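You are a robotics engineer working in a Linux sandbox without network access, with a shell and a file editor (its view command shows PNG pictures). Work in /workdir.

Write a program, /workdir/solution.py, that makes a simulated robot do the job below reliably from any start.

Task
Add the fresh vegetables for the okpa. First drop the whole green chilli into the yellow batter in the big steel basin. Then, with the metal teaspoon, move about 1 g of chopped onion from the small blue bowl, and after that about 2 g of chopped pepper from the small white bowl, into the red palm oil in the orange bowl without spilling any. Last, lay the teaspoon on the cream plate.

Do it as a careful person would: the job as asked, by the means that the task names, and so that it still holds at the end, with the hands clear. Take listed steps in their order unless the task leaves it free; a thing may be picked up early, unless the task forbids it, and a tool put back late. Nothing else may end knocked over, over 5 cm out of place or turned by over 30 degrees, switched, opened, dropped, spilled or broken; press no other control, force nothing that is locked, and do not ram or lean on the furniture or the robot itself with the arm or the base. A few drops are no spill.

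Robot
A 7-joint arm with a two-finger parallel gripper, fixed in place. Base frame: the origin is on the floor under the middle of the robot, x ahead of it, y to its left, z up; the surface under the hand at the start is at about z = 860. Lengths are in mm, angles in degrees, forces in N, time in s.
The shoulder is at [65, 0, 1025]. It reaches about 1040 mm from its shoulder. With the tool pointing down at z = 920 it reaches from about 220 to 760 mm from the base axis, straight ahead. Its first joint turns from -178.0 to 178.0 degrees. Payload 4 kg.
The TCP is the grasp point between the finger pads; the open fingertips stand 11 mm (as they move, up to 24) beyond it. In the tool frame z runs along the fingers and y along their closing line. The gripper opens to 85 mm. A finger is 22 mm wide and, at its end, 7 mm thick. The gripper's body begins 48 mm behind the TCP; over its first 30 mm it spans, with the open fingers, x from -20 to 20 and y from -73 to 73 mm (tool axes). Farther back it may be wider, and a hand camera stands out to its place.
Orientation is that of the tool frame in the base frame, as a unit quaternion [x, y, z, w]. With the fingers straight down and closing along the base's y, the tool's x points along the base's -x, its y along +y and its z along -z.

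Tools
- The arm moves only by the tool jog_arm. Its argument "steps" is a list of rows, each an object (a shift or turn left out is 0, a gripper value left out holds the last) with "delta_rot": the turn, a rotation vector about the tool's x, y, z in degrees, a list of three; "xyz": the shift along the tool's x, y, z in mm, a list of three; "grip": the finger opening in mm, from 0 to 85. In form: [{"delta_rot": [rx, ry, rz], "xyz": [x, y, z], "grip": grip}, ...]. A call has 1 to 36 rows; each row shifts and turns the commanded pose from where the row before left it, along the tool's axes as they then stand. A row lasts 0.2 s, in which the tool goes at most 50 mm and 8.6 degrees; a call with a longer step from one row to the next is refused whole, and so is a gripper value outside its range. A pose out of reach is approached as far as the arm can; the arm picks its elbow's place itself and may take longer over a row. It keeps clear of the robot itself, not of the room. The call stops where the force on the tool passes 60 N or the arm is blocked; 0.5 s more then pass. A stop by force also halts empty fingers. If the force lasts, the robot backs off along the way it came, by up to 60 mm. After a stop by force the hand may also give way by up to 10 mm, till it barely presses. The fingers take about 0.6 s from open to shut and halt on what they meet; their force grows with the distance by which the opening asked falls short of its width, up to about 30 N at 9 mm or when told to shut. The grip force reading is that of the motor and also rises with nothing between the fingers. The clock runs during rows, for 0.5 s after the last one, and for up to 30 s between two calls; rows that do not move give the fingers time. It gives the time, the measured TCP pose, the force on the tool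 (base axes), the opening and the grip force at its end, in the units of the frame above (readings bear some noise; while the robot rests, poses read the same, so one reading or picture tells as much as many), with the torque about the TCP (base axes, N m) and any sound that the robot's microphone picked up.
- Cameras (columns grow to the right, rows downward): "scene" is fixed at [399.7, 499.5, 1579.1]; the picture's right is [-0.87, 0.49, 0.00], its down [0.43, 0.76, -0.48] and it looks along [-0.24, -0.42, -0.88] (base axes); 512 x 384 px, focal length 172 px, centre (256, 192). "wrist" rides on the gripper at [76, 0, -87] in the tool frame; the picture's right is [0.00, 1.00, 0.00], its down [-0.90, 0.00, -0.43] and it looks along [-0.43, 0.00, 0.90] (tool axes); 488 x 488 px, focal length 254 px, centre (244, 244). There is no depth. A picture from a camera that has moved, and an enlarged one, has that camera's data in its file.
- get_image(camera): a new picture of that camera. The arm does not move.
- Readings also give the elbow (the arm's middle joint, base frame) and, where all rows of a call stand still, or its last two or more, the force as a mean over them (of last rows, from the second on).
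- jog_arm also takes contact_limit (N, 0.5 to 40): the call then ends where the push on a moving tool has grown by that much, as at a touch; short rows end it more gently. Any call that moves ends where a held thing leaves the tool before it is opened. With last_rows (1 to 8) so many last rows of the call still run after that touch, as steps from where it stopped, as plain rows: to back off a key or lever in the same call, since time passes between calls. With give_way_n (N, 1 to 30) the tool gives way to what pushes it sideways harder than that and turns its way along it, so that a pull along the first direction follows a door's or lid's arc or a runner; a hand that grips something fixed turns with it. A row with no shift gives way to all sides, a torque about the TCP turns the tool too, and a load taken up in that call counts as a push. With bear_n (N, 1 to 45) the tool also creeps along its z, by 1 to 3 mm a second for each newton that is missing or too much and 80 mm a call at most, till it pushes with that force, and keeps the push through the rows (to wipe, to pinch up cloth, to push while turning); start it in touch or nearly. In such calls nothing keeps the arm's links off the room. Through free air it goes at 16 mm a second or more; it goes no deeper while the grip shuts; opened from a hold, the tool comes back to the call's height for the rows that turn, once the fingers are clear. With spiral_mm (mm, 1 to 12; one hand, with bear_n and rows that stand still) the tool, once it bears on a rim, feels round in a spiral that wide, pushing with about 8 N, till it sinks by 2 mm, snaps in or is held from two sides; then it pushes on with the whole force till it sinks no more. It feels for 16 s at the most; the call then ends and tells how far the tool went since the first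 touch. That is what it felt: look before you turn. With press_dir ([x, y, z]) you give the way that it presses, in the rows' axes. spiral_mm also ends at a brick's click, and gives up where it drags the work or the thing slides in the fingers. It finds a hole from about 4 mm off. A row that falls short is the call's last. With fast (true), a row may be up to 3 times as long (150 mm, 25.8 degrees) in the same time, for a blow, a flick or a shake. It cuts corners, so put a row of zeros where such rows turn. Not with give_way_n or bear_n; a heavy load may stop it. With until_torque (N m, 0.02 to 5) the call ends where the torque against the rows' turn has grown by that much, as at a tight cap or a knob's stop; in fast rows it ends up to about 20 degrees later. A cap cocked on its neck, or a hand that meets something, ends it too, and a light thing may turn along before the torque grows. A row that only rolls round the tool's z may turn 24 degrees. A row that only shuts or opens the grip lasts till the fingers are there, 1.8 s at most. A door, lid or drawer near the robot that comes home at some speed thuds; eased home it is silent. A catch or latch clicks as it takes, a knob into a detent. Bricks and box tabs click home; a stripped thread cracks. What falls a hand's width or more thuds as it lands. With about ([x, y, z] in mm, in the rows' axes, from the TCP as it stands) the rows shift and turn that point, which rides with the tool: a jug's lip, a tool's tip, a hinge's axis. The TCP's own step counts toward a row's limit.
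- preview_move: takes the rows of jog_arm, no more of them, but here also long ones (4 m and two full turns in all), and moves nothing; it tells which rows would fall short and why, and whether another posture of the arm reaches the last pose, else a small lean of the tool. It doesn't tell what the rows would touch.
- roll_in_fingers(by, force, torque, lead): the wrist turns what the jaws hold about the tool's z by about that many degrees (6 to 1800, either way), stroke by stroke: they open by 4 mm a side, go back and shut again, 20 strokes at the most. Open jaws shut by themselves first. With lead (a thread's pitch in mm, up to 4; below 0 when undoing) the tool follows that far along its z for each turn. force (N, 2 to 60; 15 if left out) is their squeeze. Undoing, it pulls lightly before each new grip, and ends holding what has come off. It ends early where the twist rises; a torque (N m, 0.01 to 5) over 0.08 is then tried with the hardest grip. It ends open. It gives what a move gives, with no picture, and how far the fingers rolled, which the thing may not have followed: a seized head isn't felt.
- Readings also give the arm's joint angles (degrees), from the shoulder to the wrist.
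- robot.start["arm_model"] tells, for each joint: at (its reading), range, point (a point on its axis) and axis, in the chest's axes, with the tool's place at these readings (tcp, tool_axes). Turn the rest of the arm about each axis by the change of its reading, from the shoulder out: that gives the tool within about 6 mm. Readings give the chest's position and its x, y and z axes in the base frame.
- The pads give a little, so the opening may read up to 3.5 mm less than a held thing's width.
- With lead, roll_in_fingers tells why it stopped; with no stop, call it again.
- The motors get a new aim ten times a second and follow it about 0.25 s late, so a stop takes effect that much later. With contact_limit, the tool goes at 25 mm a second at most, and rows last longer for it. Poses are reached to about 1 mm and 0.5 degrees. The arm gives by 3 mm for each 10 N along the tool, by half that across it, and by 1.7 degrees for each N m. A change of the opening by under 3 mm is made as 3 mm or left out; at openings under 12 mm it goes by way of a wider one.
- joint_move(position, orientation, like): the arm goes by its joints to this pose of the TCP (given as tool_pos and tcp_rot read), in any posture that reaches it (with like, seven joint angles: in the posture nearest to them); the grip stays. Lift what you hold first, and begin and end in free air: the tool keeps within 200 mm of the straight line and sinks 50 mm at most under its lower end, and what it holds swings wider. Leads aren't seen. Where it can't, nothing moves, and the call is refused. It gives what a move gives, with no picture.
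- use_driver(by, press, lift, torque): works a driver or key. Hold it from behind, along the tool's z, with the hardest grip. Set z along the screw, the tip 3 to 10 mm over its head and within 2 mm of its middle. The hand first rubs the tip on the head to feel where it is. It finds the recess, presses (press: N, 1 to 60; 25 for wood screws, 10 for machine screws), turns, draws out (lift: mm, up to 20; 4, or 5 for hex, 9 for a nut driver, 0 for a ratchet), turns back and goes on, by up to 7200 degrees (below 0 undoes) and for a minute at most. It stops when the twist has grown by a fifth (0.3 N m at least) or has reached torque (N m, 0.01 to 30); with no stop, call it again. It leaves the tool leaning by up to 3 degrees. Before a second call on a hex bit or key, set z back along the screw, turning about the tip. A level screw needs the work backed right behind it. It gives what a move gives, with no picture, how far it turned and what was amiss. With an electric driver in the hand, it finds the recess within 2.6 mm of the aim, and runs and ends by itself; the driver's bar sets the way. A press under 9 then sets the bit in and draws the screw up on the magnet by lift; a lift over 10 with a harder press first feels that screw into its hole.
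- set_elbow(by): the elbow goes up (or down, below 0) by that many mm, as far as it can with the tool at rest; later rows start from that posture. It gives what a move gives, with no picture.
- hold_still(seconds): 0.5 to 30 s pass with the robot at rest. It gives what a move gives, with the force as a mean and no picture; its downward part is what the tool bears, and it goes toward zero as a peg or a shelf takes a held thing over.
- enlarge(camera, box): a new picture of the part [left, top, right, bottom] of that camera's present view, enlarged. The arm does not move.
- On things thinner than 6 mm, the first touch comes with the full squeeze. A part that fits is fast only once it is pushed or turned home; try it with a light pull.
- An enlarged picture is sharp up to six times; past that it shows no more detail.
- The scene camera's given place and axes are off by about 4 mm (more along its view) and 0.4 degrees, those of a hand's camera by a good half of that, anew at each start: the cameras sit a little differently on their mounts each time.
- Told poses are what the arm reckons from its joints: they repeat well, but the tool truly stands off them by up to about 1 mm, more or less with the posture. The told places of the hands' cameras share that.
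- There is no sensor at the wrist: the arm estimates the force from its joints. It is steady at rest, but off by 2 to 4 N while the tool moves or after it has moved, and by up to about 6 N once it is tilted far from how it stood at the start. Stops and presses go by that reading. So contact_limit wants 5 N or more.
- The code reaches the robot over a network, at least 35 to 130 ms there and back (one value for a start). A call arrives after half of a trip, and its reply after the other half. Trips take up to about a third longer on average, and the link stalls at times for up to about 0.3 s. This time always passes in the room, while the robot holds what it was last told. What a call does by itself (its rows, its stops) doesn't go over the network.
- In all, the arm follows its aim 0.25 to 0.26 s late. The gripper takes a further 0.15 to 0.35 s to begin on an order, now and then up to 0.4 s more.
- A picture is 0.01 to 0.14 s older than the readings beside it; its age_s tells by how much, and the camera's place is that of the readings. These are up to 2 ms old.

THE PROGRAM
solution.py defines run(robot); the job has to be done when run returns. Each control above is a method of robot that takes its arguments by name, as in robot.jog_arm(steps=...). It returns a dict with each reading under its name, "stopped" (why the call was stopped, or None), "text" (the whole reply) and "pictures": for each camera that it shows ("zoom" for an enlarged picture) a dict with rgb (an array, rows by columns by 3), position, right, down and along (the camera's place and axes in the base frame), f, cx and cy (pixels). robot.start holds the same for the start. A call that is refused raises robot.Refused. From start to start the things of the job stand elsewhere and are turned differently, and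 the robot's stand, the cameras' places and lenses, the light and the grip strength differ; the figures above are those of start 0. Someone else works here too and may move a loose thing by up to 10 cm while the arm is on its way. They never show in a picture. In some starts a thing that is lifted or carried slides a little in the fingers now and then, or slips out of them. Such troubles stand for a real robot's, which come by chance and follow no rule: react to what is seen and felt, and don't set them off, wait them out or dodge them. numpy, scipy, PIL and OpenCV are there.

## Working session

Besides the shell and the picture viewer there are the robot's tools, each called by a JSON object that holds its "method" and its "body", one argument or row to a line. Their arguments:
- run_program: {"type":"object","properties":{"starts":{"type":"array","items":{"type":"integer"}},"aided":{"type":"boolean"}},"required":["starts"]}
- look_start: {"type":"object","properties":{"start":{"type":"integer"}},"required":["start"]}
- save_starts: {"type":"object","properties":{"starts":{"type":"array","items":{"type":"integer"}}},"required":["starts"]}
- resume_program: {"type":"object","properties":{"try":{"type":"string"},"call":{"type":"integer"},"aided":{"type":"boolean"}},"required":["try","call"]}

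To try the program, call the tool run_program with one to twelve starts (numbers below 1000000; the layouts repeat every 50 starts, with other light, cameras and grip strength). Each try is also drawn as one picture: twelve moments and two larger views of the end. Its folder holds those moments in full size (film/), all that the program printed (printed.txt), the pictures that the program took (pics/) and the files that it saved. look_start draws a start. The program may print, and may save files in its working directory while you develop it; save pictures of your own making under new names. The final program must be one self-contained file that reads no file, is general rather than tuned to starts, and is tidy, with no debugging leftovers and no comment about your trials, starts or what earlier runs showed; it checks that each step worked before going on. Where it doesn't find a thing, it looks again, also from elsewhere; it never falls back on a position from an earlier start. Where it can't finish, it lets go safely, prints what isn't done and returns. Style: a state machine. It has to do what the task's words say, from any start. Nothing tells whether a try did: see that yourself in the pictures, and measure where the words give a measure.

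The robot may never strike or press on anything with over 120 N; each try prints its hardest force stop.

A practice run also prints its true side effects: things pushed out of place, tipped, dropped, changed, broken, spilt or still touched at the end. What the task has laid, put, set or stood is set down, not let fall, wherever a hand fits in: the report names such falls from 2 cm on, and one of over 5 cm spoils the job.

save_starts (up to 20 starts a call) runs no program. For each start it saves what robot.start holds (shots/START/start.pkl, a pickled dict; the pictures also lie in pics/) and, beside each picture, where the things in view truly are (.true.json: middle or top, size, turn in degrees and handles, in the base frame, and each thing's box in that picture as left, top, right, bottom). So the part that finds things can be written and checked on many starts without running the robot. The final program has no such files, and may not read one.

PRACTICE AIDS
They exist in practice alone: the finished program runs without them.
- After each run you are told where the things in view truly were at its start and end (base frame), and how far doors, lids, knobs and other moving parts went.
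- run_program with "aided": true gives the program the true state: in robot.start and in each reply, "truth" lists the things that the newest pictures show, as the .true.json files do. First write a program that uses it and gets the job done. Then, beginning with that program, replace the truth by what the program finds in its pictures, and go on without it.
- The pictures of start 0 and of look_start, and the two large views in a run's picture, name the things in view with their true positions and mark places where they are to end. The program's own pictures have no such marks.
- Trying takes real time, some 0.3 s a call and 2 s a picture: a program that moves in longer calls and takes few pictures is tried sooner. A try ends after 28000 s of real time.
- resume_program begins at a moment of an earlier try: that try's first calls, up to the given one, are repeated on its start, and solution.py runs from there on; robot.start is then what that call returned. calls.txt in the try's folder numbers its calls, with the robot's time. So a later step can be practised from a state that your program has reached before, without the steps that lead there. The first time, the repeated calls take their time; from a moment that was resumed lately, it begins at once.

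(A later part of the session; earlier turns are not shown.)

View /workdir/dev/m.png

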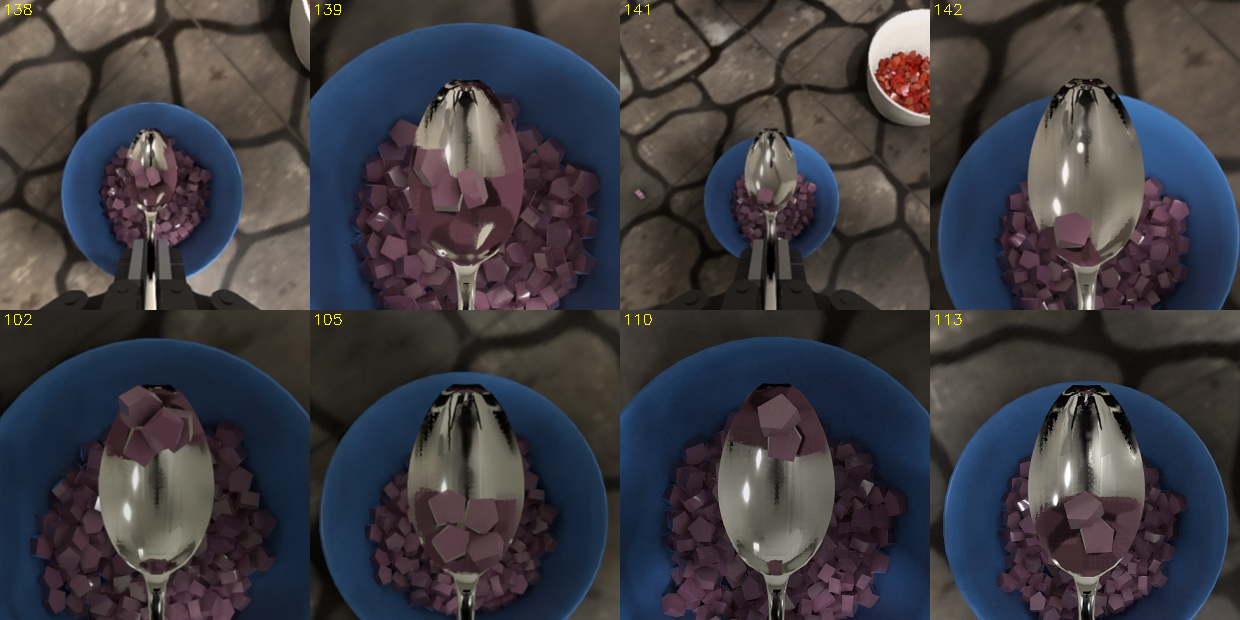

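```bash
cd /workdir; ls; wc -l src/*.py; cat dev/build.sh; cat src/h_job.py
```

```text
data
dev
pics
runs
shots
solution.py
src
start0
   96 src/a_geometry.py
   66 src/b_things.py
  337 src/c_vision.py
   49 src/d_counter.py
  234 src/f_arm.py
  132 src/g_finder.py
  537 src/h_job.py
  222 src/i_weights.py
 1673 total
#!/bin/bash
cd /workdir; cat src/[a-z]_*.py "$@" > solution.py; python -c "compile(open('solution.py').read(),'s','exec')" && wc -l solution.py


# ---------------------------------------------------------------- the job

# Portions are measured by counting pieces, to within a slack of so many.
Portion = namedtuple("Portion", "name source grams piece_grams slack")
PORTIONS = (Portion("onion", BLUE_BOWL, 1.0, 0.145, 0.6),
            Portion("pepper", WHITE_BOWL, 2.0, 0.123, 0.8))
MOST_PIECES = 6.5

# Ways of the spoon's tip: its place from the middle of the dish, height, pitch and any roll.
STROKE = np.array([(-20, 6, 52), (-10, 6, 48), (0, 6, 44), (10, 6, 41), (20, 6, 38),
                   (28, 6.5, 34), (33, 9, 31), (37, 12, 28), (41, 17, 25), (44, 23, 21),
                   (46, 30, 17), (46, 40, 12), (44, 52, 5), (40, 70, -5), (25, 100, -12)], float)
CARRY_PITCH = -14
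SETTLE = ((22, 125, -32), (22, 125, -32), (22, 125, CARRY_PITCH))
TIPPINGS = ((48, 76), (56, 76), (64, 76), (72, 76), (80, 62), (100, 62), (100, 50))

CHILLI_GRIP = 10
HEEL = np.array([-11.0, 0, 24])
GRASP_ALONG = -18
SPOON_ON_PLATE = 10

State = Enum("State", """SURVEY PICK_CHILLI DROP_CHILLI PICK_SPOON NUDGE_SPOON FETCH_SPOON SCOOP
    COUNT POUR PUT_BACK RECOUNT NEXT_PORTION SET_DOWN LAY_SPOON CHECK RECOVER MAKE_ROOM GIVE_UP
    END""")
PATIENCE = {State.PICK_SPOON: 36, State.NUDGE_SPOON: 22, State.SCOOP: 90, State.COUNT: 70,
            State.POUR: 45, State.PUT_BACK: 55, State.RECOUNT: 100, State.SET_DOWN: 24,
            State.RECOVER: 16}
REMEDIES = {NoWay: State.MAKE_ROOM, Missing: State.GIVE_UP}
FROM_AFAR = (State.PICK_CHILLI, State.DROP_CHILLI, State.PICK_SPOON, State.SCOOP, State.SET_DOWN,
             State.LAY_SPOON, State.FETCH_SPOON)


class Job:
    """The state machine. Each state does one step, checks it and names the state to follow."""

    def __init__(self, robot):
        self.arm = Arm(robot)
        self.planner = Planner(self.arm)
        self.finder = Finder(self.arm, self.planner)
        self.counter = PieceCounter()
        self.visits = Counter()
        self.held, self.homes = None, {}
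        self.hold_clear = self.chilli_added = self.spoon_laid = self.load_fell = False
        self.hampered = self.spoon_fell = False
        self.yaw = self.tilt = 0
        self.source = self.tipped_into = None
        self.portions = list(PORTIONS)
        self.added = Counter()
        self.load, self.load_fits = 0, False
        self.stuck = self.tippings = 0
        self.tracks = []

    def run(self):
        state = State.SURVEY
        while state is not State.END:
            self.visits[state] += 1
            if self.visits[state] > PATIENCE.get(state, 8):
                state = State.GIVE_UP
            try:
                if self.arm.wound and state in FROM_AFAR:
                    self.arm.straighten()
                state = getattr(self, state.name.lower())()
            except (Trouble, self.arm.robot.Refused) as trouble:
                print(f"{state.name}: {trouble}")
                state = REMEDIES.get(type(trouble), State.RECOVER)
        self.report()

    def due(self):
        """The state that follows from what is done and what is in the hand."""
        if not self.planner.dishes:
            return State.SURVEY
        if not self.chilli_added:
            return State.DROP_CHILLI if self.held else State.PICK_CHILLI
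        if self.spoon_fell:
            return State.FETCH_SPOON
        if not self.held:
            return State.CHECK if self.visits[State.CHECK] else State.PICK_SPOON
        if self.tipped_into:
            return State.RECOUNT
        if self.load is None:
            return State.COUNT
        if self.load:
            return State.POUR if self.load_fits else State.PUT_BACK
        if self.portions and self.wanted < self.slack:
            return State.NEXT_PORTION
        if self.hampered:
            return State.SET_DOWN
        if not self.portions:
            return State.LAY_SPOON
        hold = self.planner.hold
        fit = np.linalg.norm(hold.hollow - hold.pinch) > 47 and -9 < hold.lean < 33
        return State.SCOOP if fit and self.hold_clear else State.SET_DOWN

    def survey(self):
        self.arm.straighten()
        views = self.finder.survey()
        for thing in Thing:
            for lie in self.finder.guesses(thing, views)[:1]:
                self.finder.lies[thing] = lie
        return State.PICK_CHILLI

    # ---- the chilli

    def pick_chilli(self):
        arm = self.arm
        arm.grip(28)
        place, yaw = self.finder.chilli()
        options = []
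        for skew, end, angle in lattice((-18, 0, 18), (0, 180), range(0, 36, 2)):
            pose = tipped(FINGERTIP, place, arm.yaw_at(place, yaw + end + skew), 0,
                          arm.azimuth(place), angle)
            lift = 0.7 + abs(pose.axes[2, :2]) @ (11, 14)
            cost = 3 * lift + abs(skew) / 6 + abs(pose.yaw - arm.pose.yaw) / 200
            options.append((cost, [pose.raised(130), pose.raised(lift + 30), pose.raised(lift)]))
        over, near, down = self.planner.choose(options, place)
        self.planner.go(over)
        arm.move(near)
        view = arm.look()
        spine = place + CHILLI_HEIGHT * UP + np.outer(np.arange(-15, 16, 3), heading(yaw))
        if view.sample(view.tinted(GREEN), spine[None]).mean() < 0.35:
            raise Trouble("the chilli is no longer under the fingers")
        arm.move(down, contact_limit=15)
        arm.grip(CHILLI_GRIP)
        if not arm.holding:
            raise Trouble("the fingers missed the chilli")
        self.held = Thing.CHILLI
        self.homes.setdefault(Thing.CHILLI, (place, yaw))
        arm.move(down.raised(140), mm=25)
        return State.DROP_CHILLI

    def drop_chilli(self):
        arm = self.arm
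        self.planner.face(self.planner.dishes[BASIN] + 60 * UP)
        if not self.finder.dish_is_there(BASIN, arm.look()):
            self.finder.seek_dish(BASIN)
        middle = self.planner.dishes[BASIN]
        azimuth, level = arm.azimuth(middle), BASIN.fill[1]
        options = []
        for twist, angle, short in lattice(range(-150, 151, 30), range(0, 46, 5), (0, 25, 50)):
            spot = above(middle - short * heading(azimuth), level + 22)
            pose = tipped(FINGERTIP, spot, azimuth + twist, 0, azimuth, angle)
            cost = angle / 8 + short / 15 + abs(pose.yaw - arm.pose.yaw) / 60
            options.append((cost, [pose.raised(70), pose]))
        over, down = self.planner.choose(options, middle)
        self.planner.go(over)
        view = arm.look()
        batter = down.point(FINGERTIP) + circle(45, -22, 24)
        batter = batter[view.sees(batter)]
        if not arm.holding or view.sample(view.tinted(YELLOW), batter[None]).mean() < 0.6:
            raise Trouble("the chilli is not over the batter")
        arm.move(down, mm=25)
        arm.grip(38)
        arm.move(over)
        arm.grip(CHILLI_GRIP)
        if arm.holding:
            raise Trouble("the chilli is still in the fingers")
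        self.held, self.chilli_added = None, True
        return State.PICK_SPOON

    # ---- the spoon in the hand

    def pick_spoon(self):
        arm = self.arm
        arm.grip(20)
        place, yaw = self.finder.spoon()
        may_nudge = self.visits[State.NUDGE_SPOON] < 0.6 * self.visits[State.PICK_SPOON]
        if may_nudge and self.way_into_the_open(place, yaw, 0).any():
            return State.NUDGE_SPOON

        def grasp(lean):
            down = placing(HEEL, above(place + GRASP_ALONG * heading(yaw), 0.7), yaw, lean)
            return [down.raised(90), down.raised(30), down]

        over, near, _ = self.planner.choose([(abs(lean - 12), grasp(lean))
                                             for lean in (12, 6, 17, 0, 22)])
        self.planner.go(over)
        arm.move(near)
        place, yaw, roll, quality = fit_spoon(arm.look(), place, yaw)
        if quality < CLEAR_HOLD:
            raise Trouble("the teaspoon is no longer under the fingers")
        self.finder.lies[Thing.SPOON] = place, yaw
        if may_nudge and abs(roll) > 5.5:
            arm.move(over)
            return State.NUDGE_SPOON
        self.homes.setdefault(Thing.SPOON, (place, yaw))
        self.close_on_spoon(grasp(near.lean)[-1], place, yaw)
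        self.hampered = False
        return self.lift_spoon()

    def fetch_spoon(self):
        """Take a spoon that has fallen onto a dish wherever its handle is free."""
        arm, dishes = self.arm, self.planner.dishes
        arm.grip(22)
        found = self.finder.propped_spoon()
        if found is None:
            self.spoon_fell = False
            return State.PICK_SPOON
        place, yaw, pitch = found
        options = []
        for along, lean in lattice(range(-58, 3, 5), range(-12, 49, 12)):
            height = np.interp(along, SPOON_EDGE[:, 0], SPOON_EDGE[:, 2]) - 9
            heel = place + turn(yaw, pitch) @ (along, 0, height)
            lift = max(TABLE + 1 + ground(heel, dishes) - heel[2], 0)
            down = placing(HEEL, heel + lift * UP, arm.yaw_at(place, yaw), lean - pitch)
            if lift < 6:
                options.append((lift + abs(along - GRASP_ALONG) / 20 + abs(lean - 12) / 8,
                                [down.raised(100), down.raised(30), down]))
        over, near, down = self.planner.choose(options)
        self.planner.go(over)
        arm.move(near)
        self.close_on_spoon(down, place, yaw, pitch)
        self.spoon_fell, self.hampered = False, True
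        dish = self.dish_under(place + SPOON_HOLLOW[0] * heading(yaw))
        if dish in (BLUE_BOWL, WHITE_BOWL, OIL_BOWL):
            self.source, self.load, self.load_fits = dish, 1, False
        return self.lift_spoon()

    def close_on_spoon(self, down, place, yaw, pitch=0):
        arm = self.arm
        arm.move(down, contact_limit=15)
        arm.grip(0)
        if not (arm.holding and arm.width < 11):
            raise Trouble("the fingers missed the teaspoon's handle")
        hollow = (place + turn(yaw, pitch) @ SPOON_HOLLOW - arm.pose.p) @ arm.pose.axes
        self.held = Thing.SPOON
        self.planner.carry(Hold([hollow[0], 0, hollow[2], arm.pose.lean + pitch, 0, 0]))

    def lift_spoon(self):
        self.arm.move(self.arm.pose.raised(120), mm=20)
        self.follow_spoon(self.arm.look())
        return self.due()

    def nudge_spoon(self):
        """Press the handle flat, for a spoon that is taken askew turns in the fingers, and slide
        the spoon from any dish that is in the hand's way."""
        arm = self.arm
        place, yaw = self.finder.lies[Thing.SPOON]
        shift = self.way_into_the_open(place, yaw, 8)
        options = []
        for along, skew, lean in lattice((-52, -42), range(-180, 180, 45), (6, -6, 24, -24)):
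            down = placing(FINGERTIP, above(place + along * heading(yaw), 1.5),
                           arm.yaw_at(place, yaw + skew), lean)
            cost = along / 10 + abs(lean) / 3 + abs(skew) / 45 + abs(down.yaw - arm.pose.yaw) / 90
            options.append((cost, [down.raised(120), down.raised(14), down]))
        over, near, down = self.planner.choose(options)
        arm.grip(0)
        self.planner.go(over)
        arm.move(near)
        arm.lower(down)
        if shift.any():
            arm.move(down._replace(p=down.p + shift), mm=6)
        self.finder.lies[Thing.SPOON] = place + shift, yaw
        arm.move(arm.pose.raised(14), arm.pose.raised(120), mm=25)
        return State.PICK_SPOON

    def way_into_the_open(self, place, yaw, spare):
        """The least shift that brings the lying spoon from under the rims and gives the hand
        room beside its handle. A shift toward the robot, where the table ends, counts more."""
        span = np.arange(-80, 81, 8)
        shifts = lattice(span, span, [0])
        points = (place + shifts)[:, None] + np.outer((GRASP_ALONG, -65, 25, 65), heading(yaw))
        lack = sum(np.maximum(rim + spare + np.array([0.9 * top, 8, 8, 8]) - apart(points, at), 0)
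                   for dish, at in self.planner.dishes.items() for rim, top in dish.wall[-1:])
        inward = np.maximum(self.arm.radius(place) - self.arm.radius(place + shifts), 0)
        return shifts[np.argmin(4 * lack.sum(1) + np.linalg.norm(shifts, axis=1) + inward)]

    def follow_spoon(self, view):
        """Note how the spoon sits in the fingers, where it may have slid."""
        if not self.arm.holding:
            raise Trouble("the teaspoon has left the fingers")
        hold, quality = fit_hold(view, self.planner.hold, 9)
        if quality < CLEAR_HOLD + 0.1:
            hold, quality = fit_hold(view, self.planner.hold, 27)
        self.hold_clear = quality > CLEAR_HOLD and abs(hold.roll) < 8.5 and self.arm.width > 4
        if quality > CLEAR_HOLD - 0.1:
            self.planner.carry(hold)

    def spoon_poses(self, place, way, yaw, tilt=0):
        """The poses that lead the spoon's tip along a way that is reckoned from a place."""
        hold = self.planner.hold
        return [placing(hold.tip, above(place + along * heading(yaw), height), yaw,
                        hold.lean - pitch, tilt + sum(roll)) for along, height, pitch, *roll in way]

    def steer(self, dish, way, **pace):
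        poses = self.spoon_poses(self.planner.dishes[dish], way, self.yaw, self.tilt)
        self.arm.move(*poses, pivot=self.planner.hold.tip, **pace)

    def approach(self, dish, ways):
        """Choose a yaw and one of the (cost, way) pairs that ways gives for it, and go along its
        first two marks. Gives the rest of the way, or None if dish or spoon are not as planned.
        A far dish is reached with the hand tilted outward."""
        arm, planner = self.arm, self.planner
        place, tip = planner.dishes[dish], planner.hold.tip
        azimuth, options, choices = arm.azimuth(place), [], []
        tilts = (0, 8, 16, 24) if arm.radius(place) > 590 else (0,)
        for yaw, tilt in lattice(azimuth + np.arange(-160, 161, 10), tilts):
            for cost, way in ways(yaw):
                choices.append((way, yaw, tilt * np.sign(azimuth - yaw)))
                options.append((cost + tilt / 3 + abs(yaw - arm.pose.yaw) / 200,
                                self.spoon_poses(place, *choices[-1])))
        poses = planner.choose(options, place, tip)
        way, self.yaw, self.tilt = choices[[option[1] is poses for option in options].index(True)]
        planner.go(poses[0], 30)
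        arm.move(poses[1], pivot=tip, mm=15, deg=5)
        view = arm.look()
        self.follow_spoon(view)
        there = self.finder.dish_is_there(dish, view)
        if there and apart(planner.dishes[dish], place) < 10 \
                and np.linalg.norm(planner.hold.tip - tip) < 7:
            return way[2:]
        self.steer(dish, way[:1], mm=15, deg=5)
        if not there:
            self.finder.seek_dish(dish)
        return None

    # ---- the portions

    @property
    def wanted(self):
        """How many pieces of the present portion are still to go."""
        portion = self.portions[0]
        return portion.grams / portion.piece_grams - self.added[portion.source]

    @property
    def slack(self):
        return self.portions[0].slack + 0.1 * max(len(self.tracks) - 14, 0)

    def strokes(self, yaw):
        """The stroke toward a yaw, with its cost. A heap does not stay on the spoon, so the
        stroke is short, and begins further from the wall only where its track is dug out."""
        dug = sum(np.exp(-(wrap(yaw - track) / 18) ** 2) for track in self.tracks)
        start = max(28 - min(self.wanted, 3) * (1.5 + 3.2 * dug), -8)
        pitch = np.interp(start + 4, STROKE[:6, 0], STROKE[:6, 2])
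        yield 3 * dug, [(10, 110, 0), (10, 75, 0), (start - 8, 58, pitch + 12),
                        (start - 8, 24, pitch + 10), (start + 2, 6, pitch + 4),
                        *STROKE[STROKE[:, 0] > start + 4], *SETTLE]

    def scoop(self):
        self.source = self.portions[0].source
        way = self.approach(self.source, self.strokes)
        if way and self.due() is State.SCOOP:
            self.steer(self.source, way[:2])
            self.tracks.append(self.yaw)
            self.load = None
            self.steer(self.source, way[2:-len(SETTLE)], mm=14)
        return self.due()

    def pieces_on_spoon(self):
        """How many loose pieces are on the spoon, and how many of them on its front."""
        arm = self.arm
        self.follow_spoon(arm.look())
        hold = self.planner.hold
        view = arm.look(arm.pose.point(hold.point(SPOON_HOLLOW + (4, 0, 0))), 38)
        return np.subtract(self.counter.count(view, hold), self.stuck)

    def count(self):
        """Count the load as it was scooped, and again when it has slid to the spoon's back. It
        is carried only if it is not too much, the counts agree and no piece hangs on the tip."""
        scooped, _ = self.pieces_on_spoon()
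        self.steer(self.source, SETTLE, mm=15, deg=5)
        settled, hanging = self.pieces_on_spoon()
        self.load = round((scooped + 3 * settled) / 4) if settled > 0.5 else 0
        self.load_fits = (self.hold_clear and abs(scooped - settled) < 1.4 and hanging < 0.3
                          and self.load < min(self.wanted + self.slack, MOST_PIECES))
        return self.due()

    def tip_out(self, dish):
        """Tip the load into the dish, or roll off sideways what that has left on the spoon."""
        rim = dish.wall[-1][1]
        if self.tippings % 2:
            side = 70 if self.tippings == 1 else -70
            ways = [((25, rim + 30, 0), (25, rim + rise, 10, roll), (25, rim + rise + 5, 20, roll),
                     (25, rim + rise, 10, roll), (25, 115, 0))
                    for rise in (25, 40, 60) for roll in (side, -side)]
        else:
            ways = [((5, rim + 20, 0), (-15, low + 2, 30), (-20, low, 48), (-20, height, pitch),
                     (-10, low + 50, 40))
                    for height, pitch in TIPPINGS for low in [40 if pitch > 70 else height - 8]]
        ways = [((15, 115, CARRY_PITCH), *way, (15, 115, 0)) for way in ways]
        way = self.approach(dish, lambda yaw: enumerate(ways))
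        if way:
            self.tipped_into = dish
            self.steer(dish, way[:3], mm=15, deg=5)
            self.steer(dish, way[3:])
            self.tippings += 1
        return self.due()

    def pour(self):
        return self.tip_out(OIL_BOWL)

    def put_back(self):
        return self.tip_out(self.source)

    def recount(self):
        """See what is still on the spoon after a tipping."""
        left = round(self.pieces_on_spoon()[0])
        self.unload(self.tipped_into, left)
        if left < 1 or self.tippings > 3:
            self.stuck = max(self.stuck + left, 0)
            self.load = self.tippings = 0
        return self.due()

    def unload(self, dish, left):
        """Note that the load has gone into a dish, but for so many pieces."""
        if dish is OIL_BOWL:
            self.added[self.source] += (self.load or 0) - left
        self.load, self.tipped_into = left, None

    def next_portion(self):
        self.portions.pop(0)
        self.tracks = []
        return self.due()

    # ---- letting go

    def release(self, down):
        """Lower what is held to that pose, let go of it and draw the hand away."""
        arm = self.arm
        arm.lower(down.raised(max(TABLE + 0.7 - down.point(HEEL)[2], 0)))
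        arm.grip(arm.width + 14)
        self.held = None
        self.planner.carry(None)
        arm.move(arm.pose.raised(30), mm=10)
        arm.move(arm.pose.raised(90))

    def set_down(self):
        """Put what is held back where it lay, so that it can be taken afresh."""
        arm = self.arm
        place, yaw = self.homes[self.held]

        def down(yaw):
            if self.held is Thing.CHILLI:
                return tipped(FINGERTIP, above(place, 8), yaw, 0, arm.azimuth(place), 12)
            return self.spoon_poses(place, [(SPOON_TIP[0], SPOON_TIP[2] + 2, 0)], yaw)[0]

        downs = [down(arm.yaw_at(place, yaw + skew)) for skew in (0, -15, 15, -30, 30, 180)]
        over, near = self.planner.choose([(rank, [pose.raised(110), pose.raised(25)])
                                          for rank, pose in enumerate(downs)])
        self.planner.go(over, 30)
        arm.move(near, mm=25)
        if self.held is Thing.SPOON:
            self.follow_spoon(arm.look())
        self.finder.lies[self.held] = place, near.yaw
        self.release(down(near.yaw))
        return self.due()

    def lay_spoon(self):
        tip, height = SPOON_TIP[0], SPOON_TIP[2] + SPOON_ON_PLATE + 3
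        way = (tip, 120, 0), (tip, 60, 0), (tip, height + 12, 0)
        if not self.approach(PLATE, lambda yaw: [(0, way)]):
            return State.LAY_SPOON
        self.release(*self.spoon_poses(self.planner.dishes[PLATE], [(tip, height, 0)], self.yaw,
                                       self.tilt))
        return State.CHECK

    def check(self):
        """See that the spoon lies on the plate, from one side after another."""
        arm, plate = self.arm, self.planner.dishes[PLATE]
        sides = self.yaw + np.array([0, -30, 30]) + 50 * (self.visits[State.CHECK] - 1)
        self.planner.face(plate, [arm.yaw_at(plate, side) for side in sides])
        view = arm.look(plate, 125)
        place, *_, quality = fit_spoon(view, plate + SPOON_ON_PLATE * UP, self.yaw, 14)
        self.spoon_laid = (quality > 0.4 and self.finder.dish_is_there(PLATE, view)
                           and apart(place, self.planner.dishes[PLATE]) < 30)
        return State.END if self.spoon_laid or self.visits[State.CHECK] > 2 else State.CHECK

    # ---- when things go wrong

    def dish_under(self, point):
        return next((dish for dish, place in self.planner.dishes.items()
                     if apart(point, place) < dish.wall[-1][0]), None)

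    def note_fall(self):
        """What was held has slipped out of the fingers: note where it and its load have gone."""
        pose = self.arm.pose
        self.finder.lies[self.held] = above(pose.point(FINGERTIP), 0), pose.yaw
        if self.held is Thing.CHILLI:
            self.chilli_added = apart(pose.point(FINGERTIP), self.planner.dishes[BASIN]) < 100
        else:
            dish = self.dish_under(pose.point(self.planner.hold.hollow))
            self.load_fell |= self.load != 0 and dish not in (self.source, OIL_BOWL)
            self.unload(dish, 0)
            self.spoon_fell, self.tippings = True, 0
        self.held = None
        self.planner.carry(None)

    def recover(self):
        """Feel what is still in the fingers, and rise clear."""
        arm = self.arm
        arm.rest()
        if self.held and not arm.holding:
            self.note_fall()
        if not self.held:
            arm.grip(max(arm.width, 26))
        if arm.pose.p[2] < TABLE + 150:
            lean = self.planner.hold.lean - CARRY_PITCH if self.planner.hold else arm.pose.lean
            with suppress(NoWay):
                arm.move(arm.pose.raised(30), mm=10)
                arm.move(arm.pose._replace(p=above(arm.pose.p, 180), lean=lean), mm=20, deg=5)
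        return self.due()

    def make_room(self):
        """The arm has no way to go on: give up the load, or else the posture or the hold."""
        self.recover()
        if self.load and self.load_fits:
            self.load_fits = False
        else:
            self.hampered = not self.arm.wound
            self.arm.straighten()
        return self.due()

    def give_up(self):
        """Put the load back and set down what is held, with two tries for each."""
        for step in (self.put_back, self.put_back, self.set_down, self.set_down):
            with suppress(Trouble, self.arm.robot.Refused):
                if self.recover() is State.RECOUNT:
                    self.recount()
                if self.held and (self.load != 0 or step == self.set_down):
                    step()
        return State.END

    def report(self):
        for portion in PORTIONS:
            grams = self.added[portion.source] * portion.piece_grams
            print(f"{portion.name}: about {grams:.2f} g of {portion.grams:g} g in the oil")
        undone = ["the chilli is not in the batter"] * (not self.chilli_added)
        undone += [f"the {portion.name} is not all in the oil" for portion in self.portions]
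        undone += ["the teaspoon was not seen on the plate"] * (not self.spoon_laid)
        undone += ["a piece is stuck on the teaspoon"] * bool(self.stuck)
        undone += ["a spoonful fell with the teaspoon"] * bool(self.load_fell)
        print("Not done: " + "; ".join(undone) if undone else "Done.")


def run(robot):
    Job(robot).run()
```

```bash
cd /workdir; cat src/a_geometry.py src/b_things.py src/f_arm.py
```

```text
import base64
from collections import Counter, namedtuple
from contextlib import suppress
from enum import Enum

import cv2
import numpy as np
from numpy.lib.stride_tricks import sliding_window_view
from scipy.optimize import minimize
from scipy.spatial.transform import Rotation

TABLE = 860.0
UP = np.array([0.0, 0.0, 1.0])
TCP = np.zeros(3)


# ---------------------------------------------------------------- geometry

def heading(yaw):
    """Level unit vector(s) at a yaw in degrees."""
    yaw = np.radians(yaw)
    return np.stack([np.cos(yaw), np.sin(yaw), np.zeros_like(yaw)], -1)


def bearing(vector):
    return np.degrees(np.arctan2(vector[..., 1], vector[..., 0]))


def wrap(angle):
    return (angle + 180) % 360 - 180


def ramp(x, low, high):
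    return np.clip((x - low) / (high - low), 0, 1)


def above(place, height):
    """The point that lies height over the table at a place."""
    return np.array([place[0], place[1], TABLE + height])


def apart(a, b):
    return np.hypot(a[..., 0] - b[..., 0], a[..., 1] - b[..., 1])


def circle(radius, height, count):
    return radius * heading(np.arange(count) * 360 / count) + height * UP


def lattice(*axes):
    """Every combination of the values on the axes, one a row."""
    return np.stack(np.meshgrid(*axes, indexing="ij"), -1).reshape(-1, len(axes)).astype(float)


def turn(yaw, pitch=0.0, roll=0.0):
    angles = np.stack(np.broadcast_arrays(yaw, pitch, roll), -1)
    return Rotation.from_euler("ZYX", angles, degrees=True).as_matrix()


class Pose(namedtuple("Pose", "p yaw lean roll")):
    """A tool pose. The camera's side faces yaw, and lean tips the fingers that way."""

    @property
    def axes(self):
        return turn(self.yaw, -self.lean, 180 + self.roll)

    def point(self, local):
        return self.p + self.axes @ local

    def raised(self, by):
        return self._replace(p=self.p + by * UP)


def placing(local, world, yaw, lean=0.0, roll=0.0):
    """The pose that brings a point of the tool's frame to a point of the room."""
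    return Pose(world - Pose(TCP, yaw, lean, roll).point(local), yaw, lean, roll)


def tipped(local, world, yaw, lean, toward, angle):
    """As placing, with the fingers tipped by a further angle toward a bearing."""
    more = angle * heading(toward - yaw)
    return placing(local, world, yaw, lean + more[0], more[1])


def sweep(start, poses, pivot, mm, deg):
    """Places and axes of the tool in steps along the poses, the pivot going straight."""
    marks = [np.r_[pose.point(pivot), pose[1:]] for pose in (start, *poses)]
    steps = []
    for a, b in zip(marks, marks[1:]):
        shift, angle = np.linalg.norm((b - a)[:3]), np.linalg.norm((b - a)[3:])
        travel = shift + np.radians(angle) * np.linalg.norm(pivot)
        count = int(max(shift / mm, angle / deg, travel / 48)) + 1
        steps.append(np.linspace(a, b, count + 1)[1:])
    steps = np.vstack(steps)
    axes = turn(steps[:, 3], -steps[:, 4], 180 + steps[:, 5])
    return steps[:, :3] - axes @ pivot, axes


# ---------------------------------------------------------------- the things

Tint = namedtuple("Tint", "hue spread saturation")
YELLOW, ORANGE, RED = Tint(47, 12, 0.5), Tint(38, 13, 0.45), Tint(2, 20, 0.4)
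BLUE, PURPLE, GREEN = Tint(212, 22, 0.35), Tint(305, 45, 0.13), Tint(105, 35, 0.35)
PINK = Tint(315, 35, 0.25)
PALE = None

# wall: radius and height of the inner wall from floor to rim; fill: those of the contents.
Dish = namedtuple("Dish", "name wall wall_tint fill fill_tint")
SMALL_WALL = ((30, 3.5), (39.5, 10), (44, 16), (50.5, 30), (57, 49))
BASIN = Dish("steel basin", ((105, 3), (138, 92), (150, 100)), YELLOW, (110, 45), YELLOW)
BLUE_BOWL = Dish("blue bowl", SMALL_WALL, BLUE, (38, 15), PURPLE)
WHITE_BOWL = Dish("white bowl", SMALL_WALL, PALE, (38, 15), RED)
OIL_BOWL = Dish("orange bowl", ((28, 3), (62, 28), (93, 67)), ORANGE, (40, 15), RED)
PLATE = Dish("cream plate", ((55, 3.5), (75, 22), (100, 38)), PALE, (55, 4), PALE)
DISHES = (BASIN, BLUE_BOWL, WHITE_BOWL, OIL_BOWL, PLATE)

Thing = Enum("Thing", "CHILLI SPOON")
CHILLI_HEIGHT = 7.0

# The teaspoon at rest: place along it, half width and height of its edge.
SPOON_EDGE = np.array([
    (-70, 0, 1.5), (-69, 2.8, 1.5), (-67.5, 3.9, 1.5), (-65, 4.6, 1.5), (-50, 4.3, 2.5),
    (-30, 3.75, 5.5), (-10, 2.85, 9), (10, 2.1, 12.5), (17, 2.05, 13.2), (21, 2.4, 13),
    (25.1, 3.4, 12.5), (26.1, 5.6, 12.3), (27.1, 7.25, 12.2), (29.2, 9.2, 12), (32.3, 11.15, 11.6),
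    (35.3, 12.5, 11.2), (39.4, 13.75, 10.7), (43.5, 14.3, 10.2), (47.6, 14.35, 9.6),
    (51.7, 13.85, 9.1), (55.8, 12.7, 8.6), (59.8, 11.25, 8.1), (63.9, 9.3, 7.5), (67, 7.05, 7.2),
    (69, 5, 6.8), (70.1, 3.5, 6.6), (70.3, 0, 6.5)])
SPOON_TIP = np.array([70.3, 0, 6.5])
SPOON_HOLLOW = np.array([47.0, 0, 9])
SPOON_UNDERSIDE = np.array([(-70, 0), (-52, 0.5), (-30, 4), (17, 12), (25, 11), (33, 4), (47, 0),
                            (60, 2), (70, 5.5)])
SPOON_BALANCE = 8
SPOON_HANDLE = np.array([(-67.0, 0, 1), (-52, 0, 1.5), (-36, 0, 4), (10, 0, 11)])


def spoon_outline(step):
    """Points round the spoon's edge, closest together at its ends, and the edge's way at each."""
    pieces = np.linalg.norm(np.diff(SPOON_EDGE, axis=0), axis=1)
    length = np.r_[0, np.cumsum(pieces * np.interp(SPOON_EDGE[1:, 0], (-65, -50, 17, 25, 67, 70),
                                                   (2, 0.3, 0.3, 1, 1, 1.5)))]
    at = np.arange(step / 3, length[-1], step)
    here, ahead = (np.stack([np.interp(at + d, length, column) for column in SPOON_EDGE.T], -1)
                   for d in (0, 0.3))
    way = (ahead - here) / np.linalg.norm(ahead - here, axis=1, keepdims=True)
    return np.vstack([here, here * (1, -1, 1)]), np.vstack([way, way * (1, -1, 1)])


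def ground(points, dishes):
    """The height of what a falling spoon would come to rest on at each of the points."""
    return np.max([np.interp(apart(points, place), *np.vstack([dish.wall, np.add(
        dish.wall[-1], (3, 0))]).T, right=0) for dish, place in dishes.items()], 0)


def resting(places, yaw, dishes):
    """The height and the pitch at which the spoon would rest at each place, among the dishes."""
    span, pitches = np.arange(-69, 70, 3), np.arange(-42, 43, 3)
    floor = ground(places[:, None] + np.outer(span, heading(yaw)), dishes)
    underside = [np.insert(SPOON_UNDERSIDE, 1, 0, 1) @ axes.T for axes in turn(0, pitches)]
    heights = np.array([(floor - np.interp(span, *line.T[::2], np.inf, np.inf)).max(1)
                        for line in underside])
    lowest = np.argmin(heights - SPOON_BALANCE * np.sin(np.radians(pitches))[:, None], 0)
    return heights[lowest, np.arange(len(places))], pitches[lowest]


# ---------------------------------------------------------------- the arm

class Trouble(Exception):
    """A step did not go as it should."""


class NoWay(Trouble):
    """The arm has no clear way to do a step."""


class Missing(Trouble):
    """A thing was sought from all sides and not found."""


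FINGERTIP = np.array([0.0, 0, 24])
# Tall things stand only beyond this distance from the shoulder, and no higher than this.
NEAR_ZONE, TALL = 560, 262
ANYWHERE = object()
UPPER_ARM, FOREARM, WRIST_TO_TCP = 420.8, 314.4, 309.4

# Balls (x, y, z, radius in the tool's frame) that cover fingers, gripper, camera and wrist.
HAND = np.array(
    [(x, y, 17, 7) for x in (-5, 5) for y in (-6, 6)]
    + [(0, side * y, z, r) for side in (-1, 1)
       for y, z, r in ((8, 0, 13), (18, -22, 18), (35, -50, 22), (42, -75, 24))]
    + [(0, 0, -70, 30), (0, 0, -110, 45), (-52, 0, -105, 22), (82, 0, -100, 25),
       (55, 0, -125, 15), (65, 28, -165, 25), (65, -28, -165, 25), (0, 0, -170, 48),
       (0, 0, -240, 48), (0, 0, -310, 55)], float)


class Arm:
    """Moves the tool through poses and takes pictures. Yaw is kept unwrapped, like joint 7."""

    def __init__(self, robot):
        self.robot = robot
        start = robot.start
        self.shoulder = np.array(start["arm_model"]["point"][0]) * (1, 1, 0) \
            + start["chest position"]
        self.lens = start["pictures"]["wrist"]
        self.opening = start["grip_width"]
        self.read(start, self.azimuth(np.array(start["tool_pos"])) + start["joint angles"][6])
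        self.mount = fit_mount(self.lens, self.pose)

    def read(self, reply, yaw_near):
        yaw, pitch, roll = Rotation.from_quat(reply["tcp_rot"]).as_euler("ZYX", degrees=True)
        self.pose = Pose(np.array(reply["tool_pos"], float), yaw_near + wrap(yaw - yaw_near),
                         -pitch, wrap(roll - 180))
        self.width = reply["grip_width"]
        self.wound = abs(reply["joint angles"][2]) > 40

    @property
    def holding(self):
        return self.width > self.opening + 1.2

    def azimuth(self, place):
        return bearing(place - self.shoulder)

    def radius(self, place):
        return apart(place, self.shoulder)

    def yaw_at(self, place, yaw):
        """The yaw unwrapped so that joint 7 can give it at a place."""
        return self.azimuth(place) + wrap(yaw - self.azimuth(place))

    def rows(self, places, axes):
        """The rows of jog_arm that lead from here through the given places and axes."""
        places, axes = np.vstack([self.pose.p, places]), np.vstack([[self.pose.axes], axes])
        shifts = np.einsum("nji,nj->ni", axes[:-1], np.diff(places, axis=0))
        turns = Rotation.from_matrix(axes[:-1].transpose(0, 2, 1) @ axes[1:]).as_rotvec(True)
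        return [{"xyz": s.tolist(), "delta_rot": t.tolist()} for s, t in zip(shifts, turns)]

    def reaches(self, poses):
        rows = self.rows([pose.p for pose in poses], [pose.axes for pose in poses])
        try:
            return "would fall short" not in self.robot.preview_move(steps=rows[:36])
        except self.robot.Refused:
            return True

    def move(self, *poses, pivot=TCP, mm=40, deg=8, **limits):
        places, axes = sweep(self.pose, poses, pivot, mm, deg)
        yaws = np.unwrap(np.r_[self.pose.yaw, bearing(axes[:, :, 0])], period=360)
        for part in np.array_split(np.arange(len(places)), -(-len(places) // 36)):
            reply = self.robot.jog_arm(steps=self.rows(places[part], axes[part]), **limits)
            self.read(reply, (yaws[part[0]] + yaws[part[-1] + 1]) / 2)
            if reply["stopped"]:
                raise Trouble(reply["stopped"])
            if np.linalg.norm(self.pose.p - places[part[-1]]) > 12:
                raise NoWay("the arm fell short of its aim")

    def lower(self, pose):
        """Go gently down to the pose, or as far as the first touch."""
        places, axes = sweep(self.pose, [pose], TCP, 5, 4)
        self.read(self.robot.jog_arm(steps=self.rows(places, axes), contact_limit=10), pose.yaw)

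    def rest(self):
        self.read(self.robot.hold_still(seconds=1), self.pose.yaw)

    def grip(self, opening):
        self.opening = opening
        self.read(self.robot.jog_arm(steps=[{"grip": opening}] * 2), self.pose.yaw)

    def straighten(self):
        """Bring the elbow upright, from where every joint has room both ways."""
        azimuth = self.azimuth(self.pose.p)
        twist = np.clip(self.pose.yaw - azimuth, -90, 90)
        place = above(self.shoulder + 400 * heading(azimuth), max(self.pose.p[2] - TABLE, 220))
        goal = Pose(place, azimuth + twist, 10, 0)
        with suppress(Trouble):
            self.move(goal, mm=30)
        with suppress(self.robot.Refused):
            self.read(self.robot.joint_move(
                position=place.tolist(),
                orientation=Rotation.from_matrix(goal.axes).as_quat().tolist(),
                like=[float(x) for x in (azimuth, 10, 0, 90, 0, 70, twist)]), goal.yaw)

    def way_to(self, goal):
        """Poses that lead to the goal on an arc round the shoulder, within the near zone."""
        a, b = (np.r_[self.azimuth(pose.p), self.radius(pose.p), pose.p[2], pose[1:]]
                for pose in (self.pose, goal))
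        swing = abs(b[0] - a[0])
        marks = np.linspace(a, b, int(max(swing / 8, abs(b[3] - a[3]) / 45)) + 2)[1:]
        if swing > 12:
            marks[:-1, 1] = np.minimum(marks[:-1, 1], NEAR_ZONE)
        return [Pose(self.shoulder * (1, 1, 0) + radius * heading(azimuth) + z * UP, *angles)
                for azimuth, radius, z, *angles in marks]

    def reach_margin(self, places, axes):
        """Roughly how many degrees the joints have to spare along a path."""
        wrist = places - WRIST_TO_TCP * axes[:, :, 2] - self.shoulder
        span = np.linalg.norm(wrist, axis=1, keepdims=True)
        out = wrist / span
        up = UP - out * out[:, 2:]
        up /= np.linalg.norm(up, axis=1, keepdims=True)
        foot = (span ** 2 + UPPER_ARM ** 2 - FOREARM ** 2) / (2 * span)
        forearm = wrist - out * foot - up * np.sqrt(np.maximum(UPPER_ARM ** 2 - foot ** 2, 0))
        elbow = (span[:, 0] ** 2 - UPPER_ARM ** 2 - FOREARM ** 2) / (2 * UPPER_ARM * FOREARM)
        bend = (forearm * axes[:, :, 2]).sum(1) / np.linalg.norm(forearm, axis=1)
        elbow, bend = np.degrees(np.arccos(np.clip([elbow, bend], -1, 1)))
        return np.min([(730 - span[:, 0]) / 2, 145 - elbow, 117 - bend,
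                       (apart(wrist, TCP) - 120) / 12])

    def look(self, at=None, half=40):
        """A wrist picture, enlarged to half mm round a point if one is given."""
        if at is None:
            reply = self.robot.get_image(camera="wrist")
            return View(reply["pictures"]["wrist"], self.pose, self.mount)
        local = self.mount.axes @ ((at - self.pose.p) @ self.pose.axes - self.mount.place)
        size = np.array(self.lens["rgb"].shape[1::-1])
        half = int(np.clip(half * self.lens["f"] / local[2], 42, size.min() // 2))
        middle = (self.lens["cx"], self.lens["cy"]) + self.lens["f"] * local[:2] / local[2]
        u, v = (int(x) for x in np.clip(middle, half, size - half))
        reply = self.robot.enlarge(camera="wrist", box=[u - half, v - half, u + half, v + half])
        return View(reply["pictures"]["zoom"], self.pose, self.mount)

    def look_from_room(self):
        return View(self.robot.get_image(camera="scene")["pictures"]["scene"])


class Planner:
    """Picks, among ways of doing a step, one that the arm reaches and that touches nothing."""

    def __init__(self, arm):
        self.arm = arm
        self.dishes = {}
        self.carry(None)

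    def carry(self, hold):
        """Reckon with a spoon in the hand, or with none."""
        self.hold, self.balls = hold, HAND
        if hold is not None:
            self.balls = np.vstack([HAND, [(*hold.point(at), 4) for at in SPOON_HANDLE]])

    def gap(self, places, axes, target=None):
        """The least room that the hand has along a path, in mm. It has to keep from the table,
        from the dishes, and from the tall things that may stand behind its target."""
        centres = places[:, None] + np.einsum("nij,kj->nki", axes, self.balls[:, :3])
        height, size = centres[..., 2] - TABLE, self.balls[:, 3]
        gaps = [(height - size - 45)[:, self.balls[:, 2] < -90].min()]
        outermost = self.arm.radius(centres) + size
        if target is ANYWHERE:
            short_of_them = NEAR_ZONE + 0.3 * height - outermost
            gaps.append(np.maximum(height - size - TALL, short_of_them).min())
        elif target is not None:
            gaps.append((self.arm.radius(target) + 130 + 0.4 * height - outermost).min())
        for dish, place in self.dishes.items():
            section = np.stack([apart(centres, place), height], -1)
            wall = np.array(dish.wall, float)
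            for a, b in zip(wall, wall[1:]):
                along = np.clip((section - a) @ (b - a) / ((b - a) @ (b - a)), 0, 1)
                off = np.linalg.norm(section - a - along[..., None] * (b - a), axis=-1)
                gaps.append((off - size).min())
        return min(gaps)

    def choose(self, options, target=None, pivot=TCP):
        """The best of the (cost, poses) options, the way to the first pose included."""
        arm, queue = self.arm, [(cost, False, k) for k, (cost, _) in enumerate(options)]
        while queue:
            queue.sort(reverse=True)
            cost, weighed, k = queue.pop()
            poses = options[k][1]
            way = arm.way_to(poses[0])
            if weighed:
                if arm.reaches(way + poses[1:]):
                    return poses
                continue
            work, way = sweep(poses[0], poses, pivot, 8, 4), sweep(arm.pose, way, TCP, 25, 8)
            reach, gap = arm.reach_margin(*work), self.gap(*work, target)
            if min(reach, gap) > 0:
                cost += (max(5 - reach, 0) + max(8 - gap, 0)
                         + max(2 - arm.reach_margin(*way), 0) + max(10 - self.gap(*way), 0))
                queue.append((cost, True, k))
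        raise NoWay("no clear way was found")

    def go(self, pose, mm=40):
        self.arm.move(*self.arm.way_to(pose), mm=mm)

    def face(self, place, yaws=None, distance=410):
        """Bring the wrist camera to that distance from a place, as nearly over it as it goes."""
        arm = self.arm
        azimuth = arm.azimuth(place)
        place = place - max(arm.radius(place) - 760, 0) * heading(azimuth)
        twist = arm.pose.yaw - arm.azimuth(arm.pose.p)
        lean, angles = 12, (-24, -12, 0, 8, 16, 24, 32, 40)
        if self.hold is not None:
            lean, angles = self.hold.lean + 12, (0, 8)
        if yaws is None:
            yaws = azimuth + np.arange(-150, 151, 30)
        sight = np.array([-0.21, 0, 0.98])
        options = [(abs(yaw - azimuth - twist) / 60 + abs(angle) / 8 + 40 * (1 - part),
                    [tipped(CAMERA + part * distance * sight, place, yaw, lean, azimuth, angle)])
                   for yaw in yaws for angle in angles for part in (1, 0.9, 0.8, 0.7)]
        self.go(self.choose(options, ANYWHERE)[0])
```

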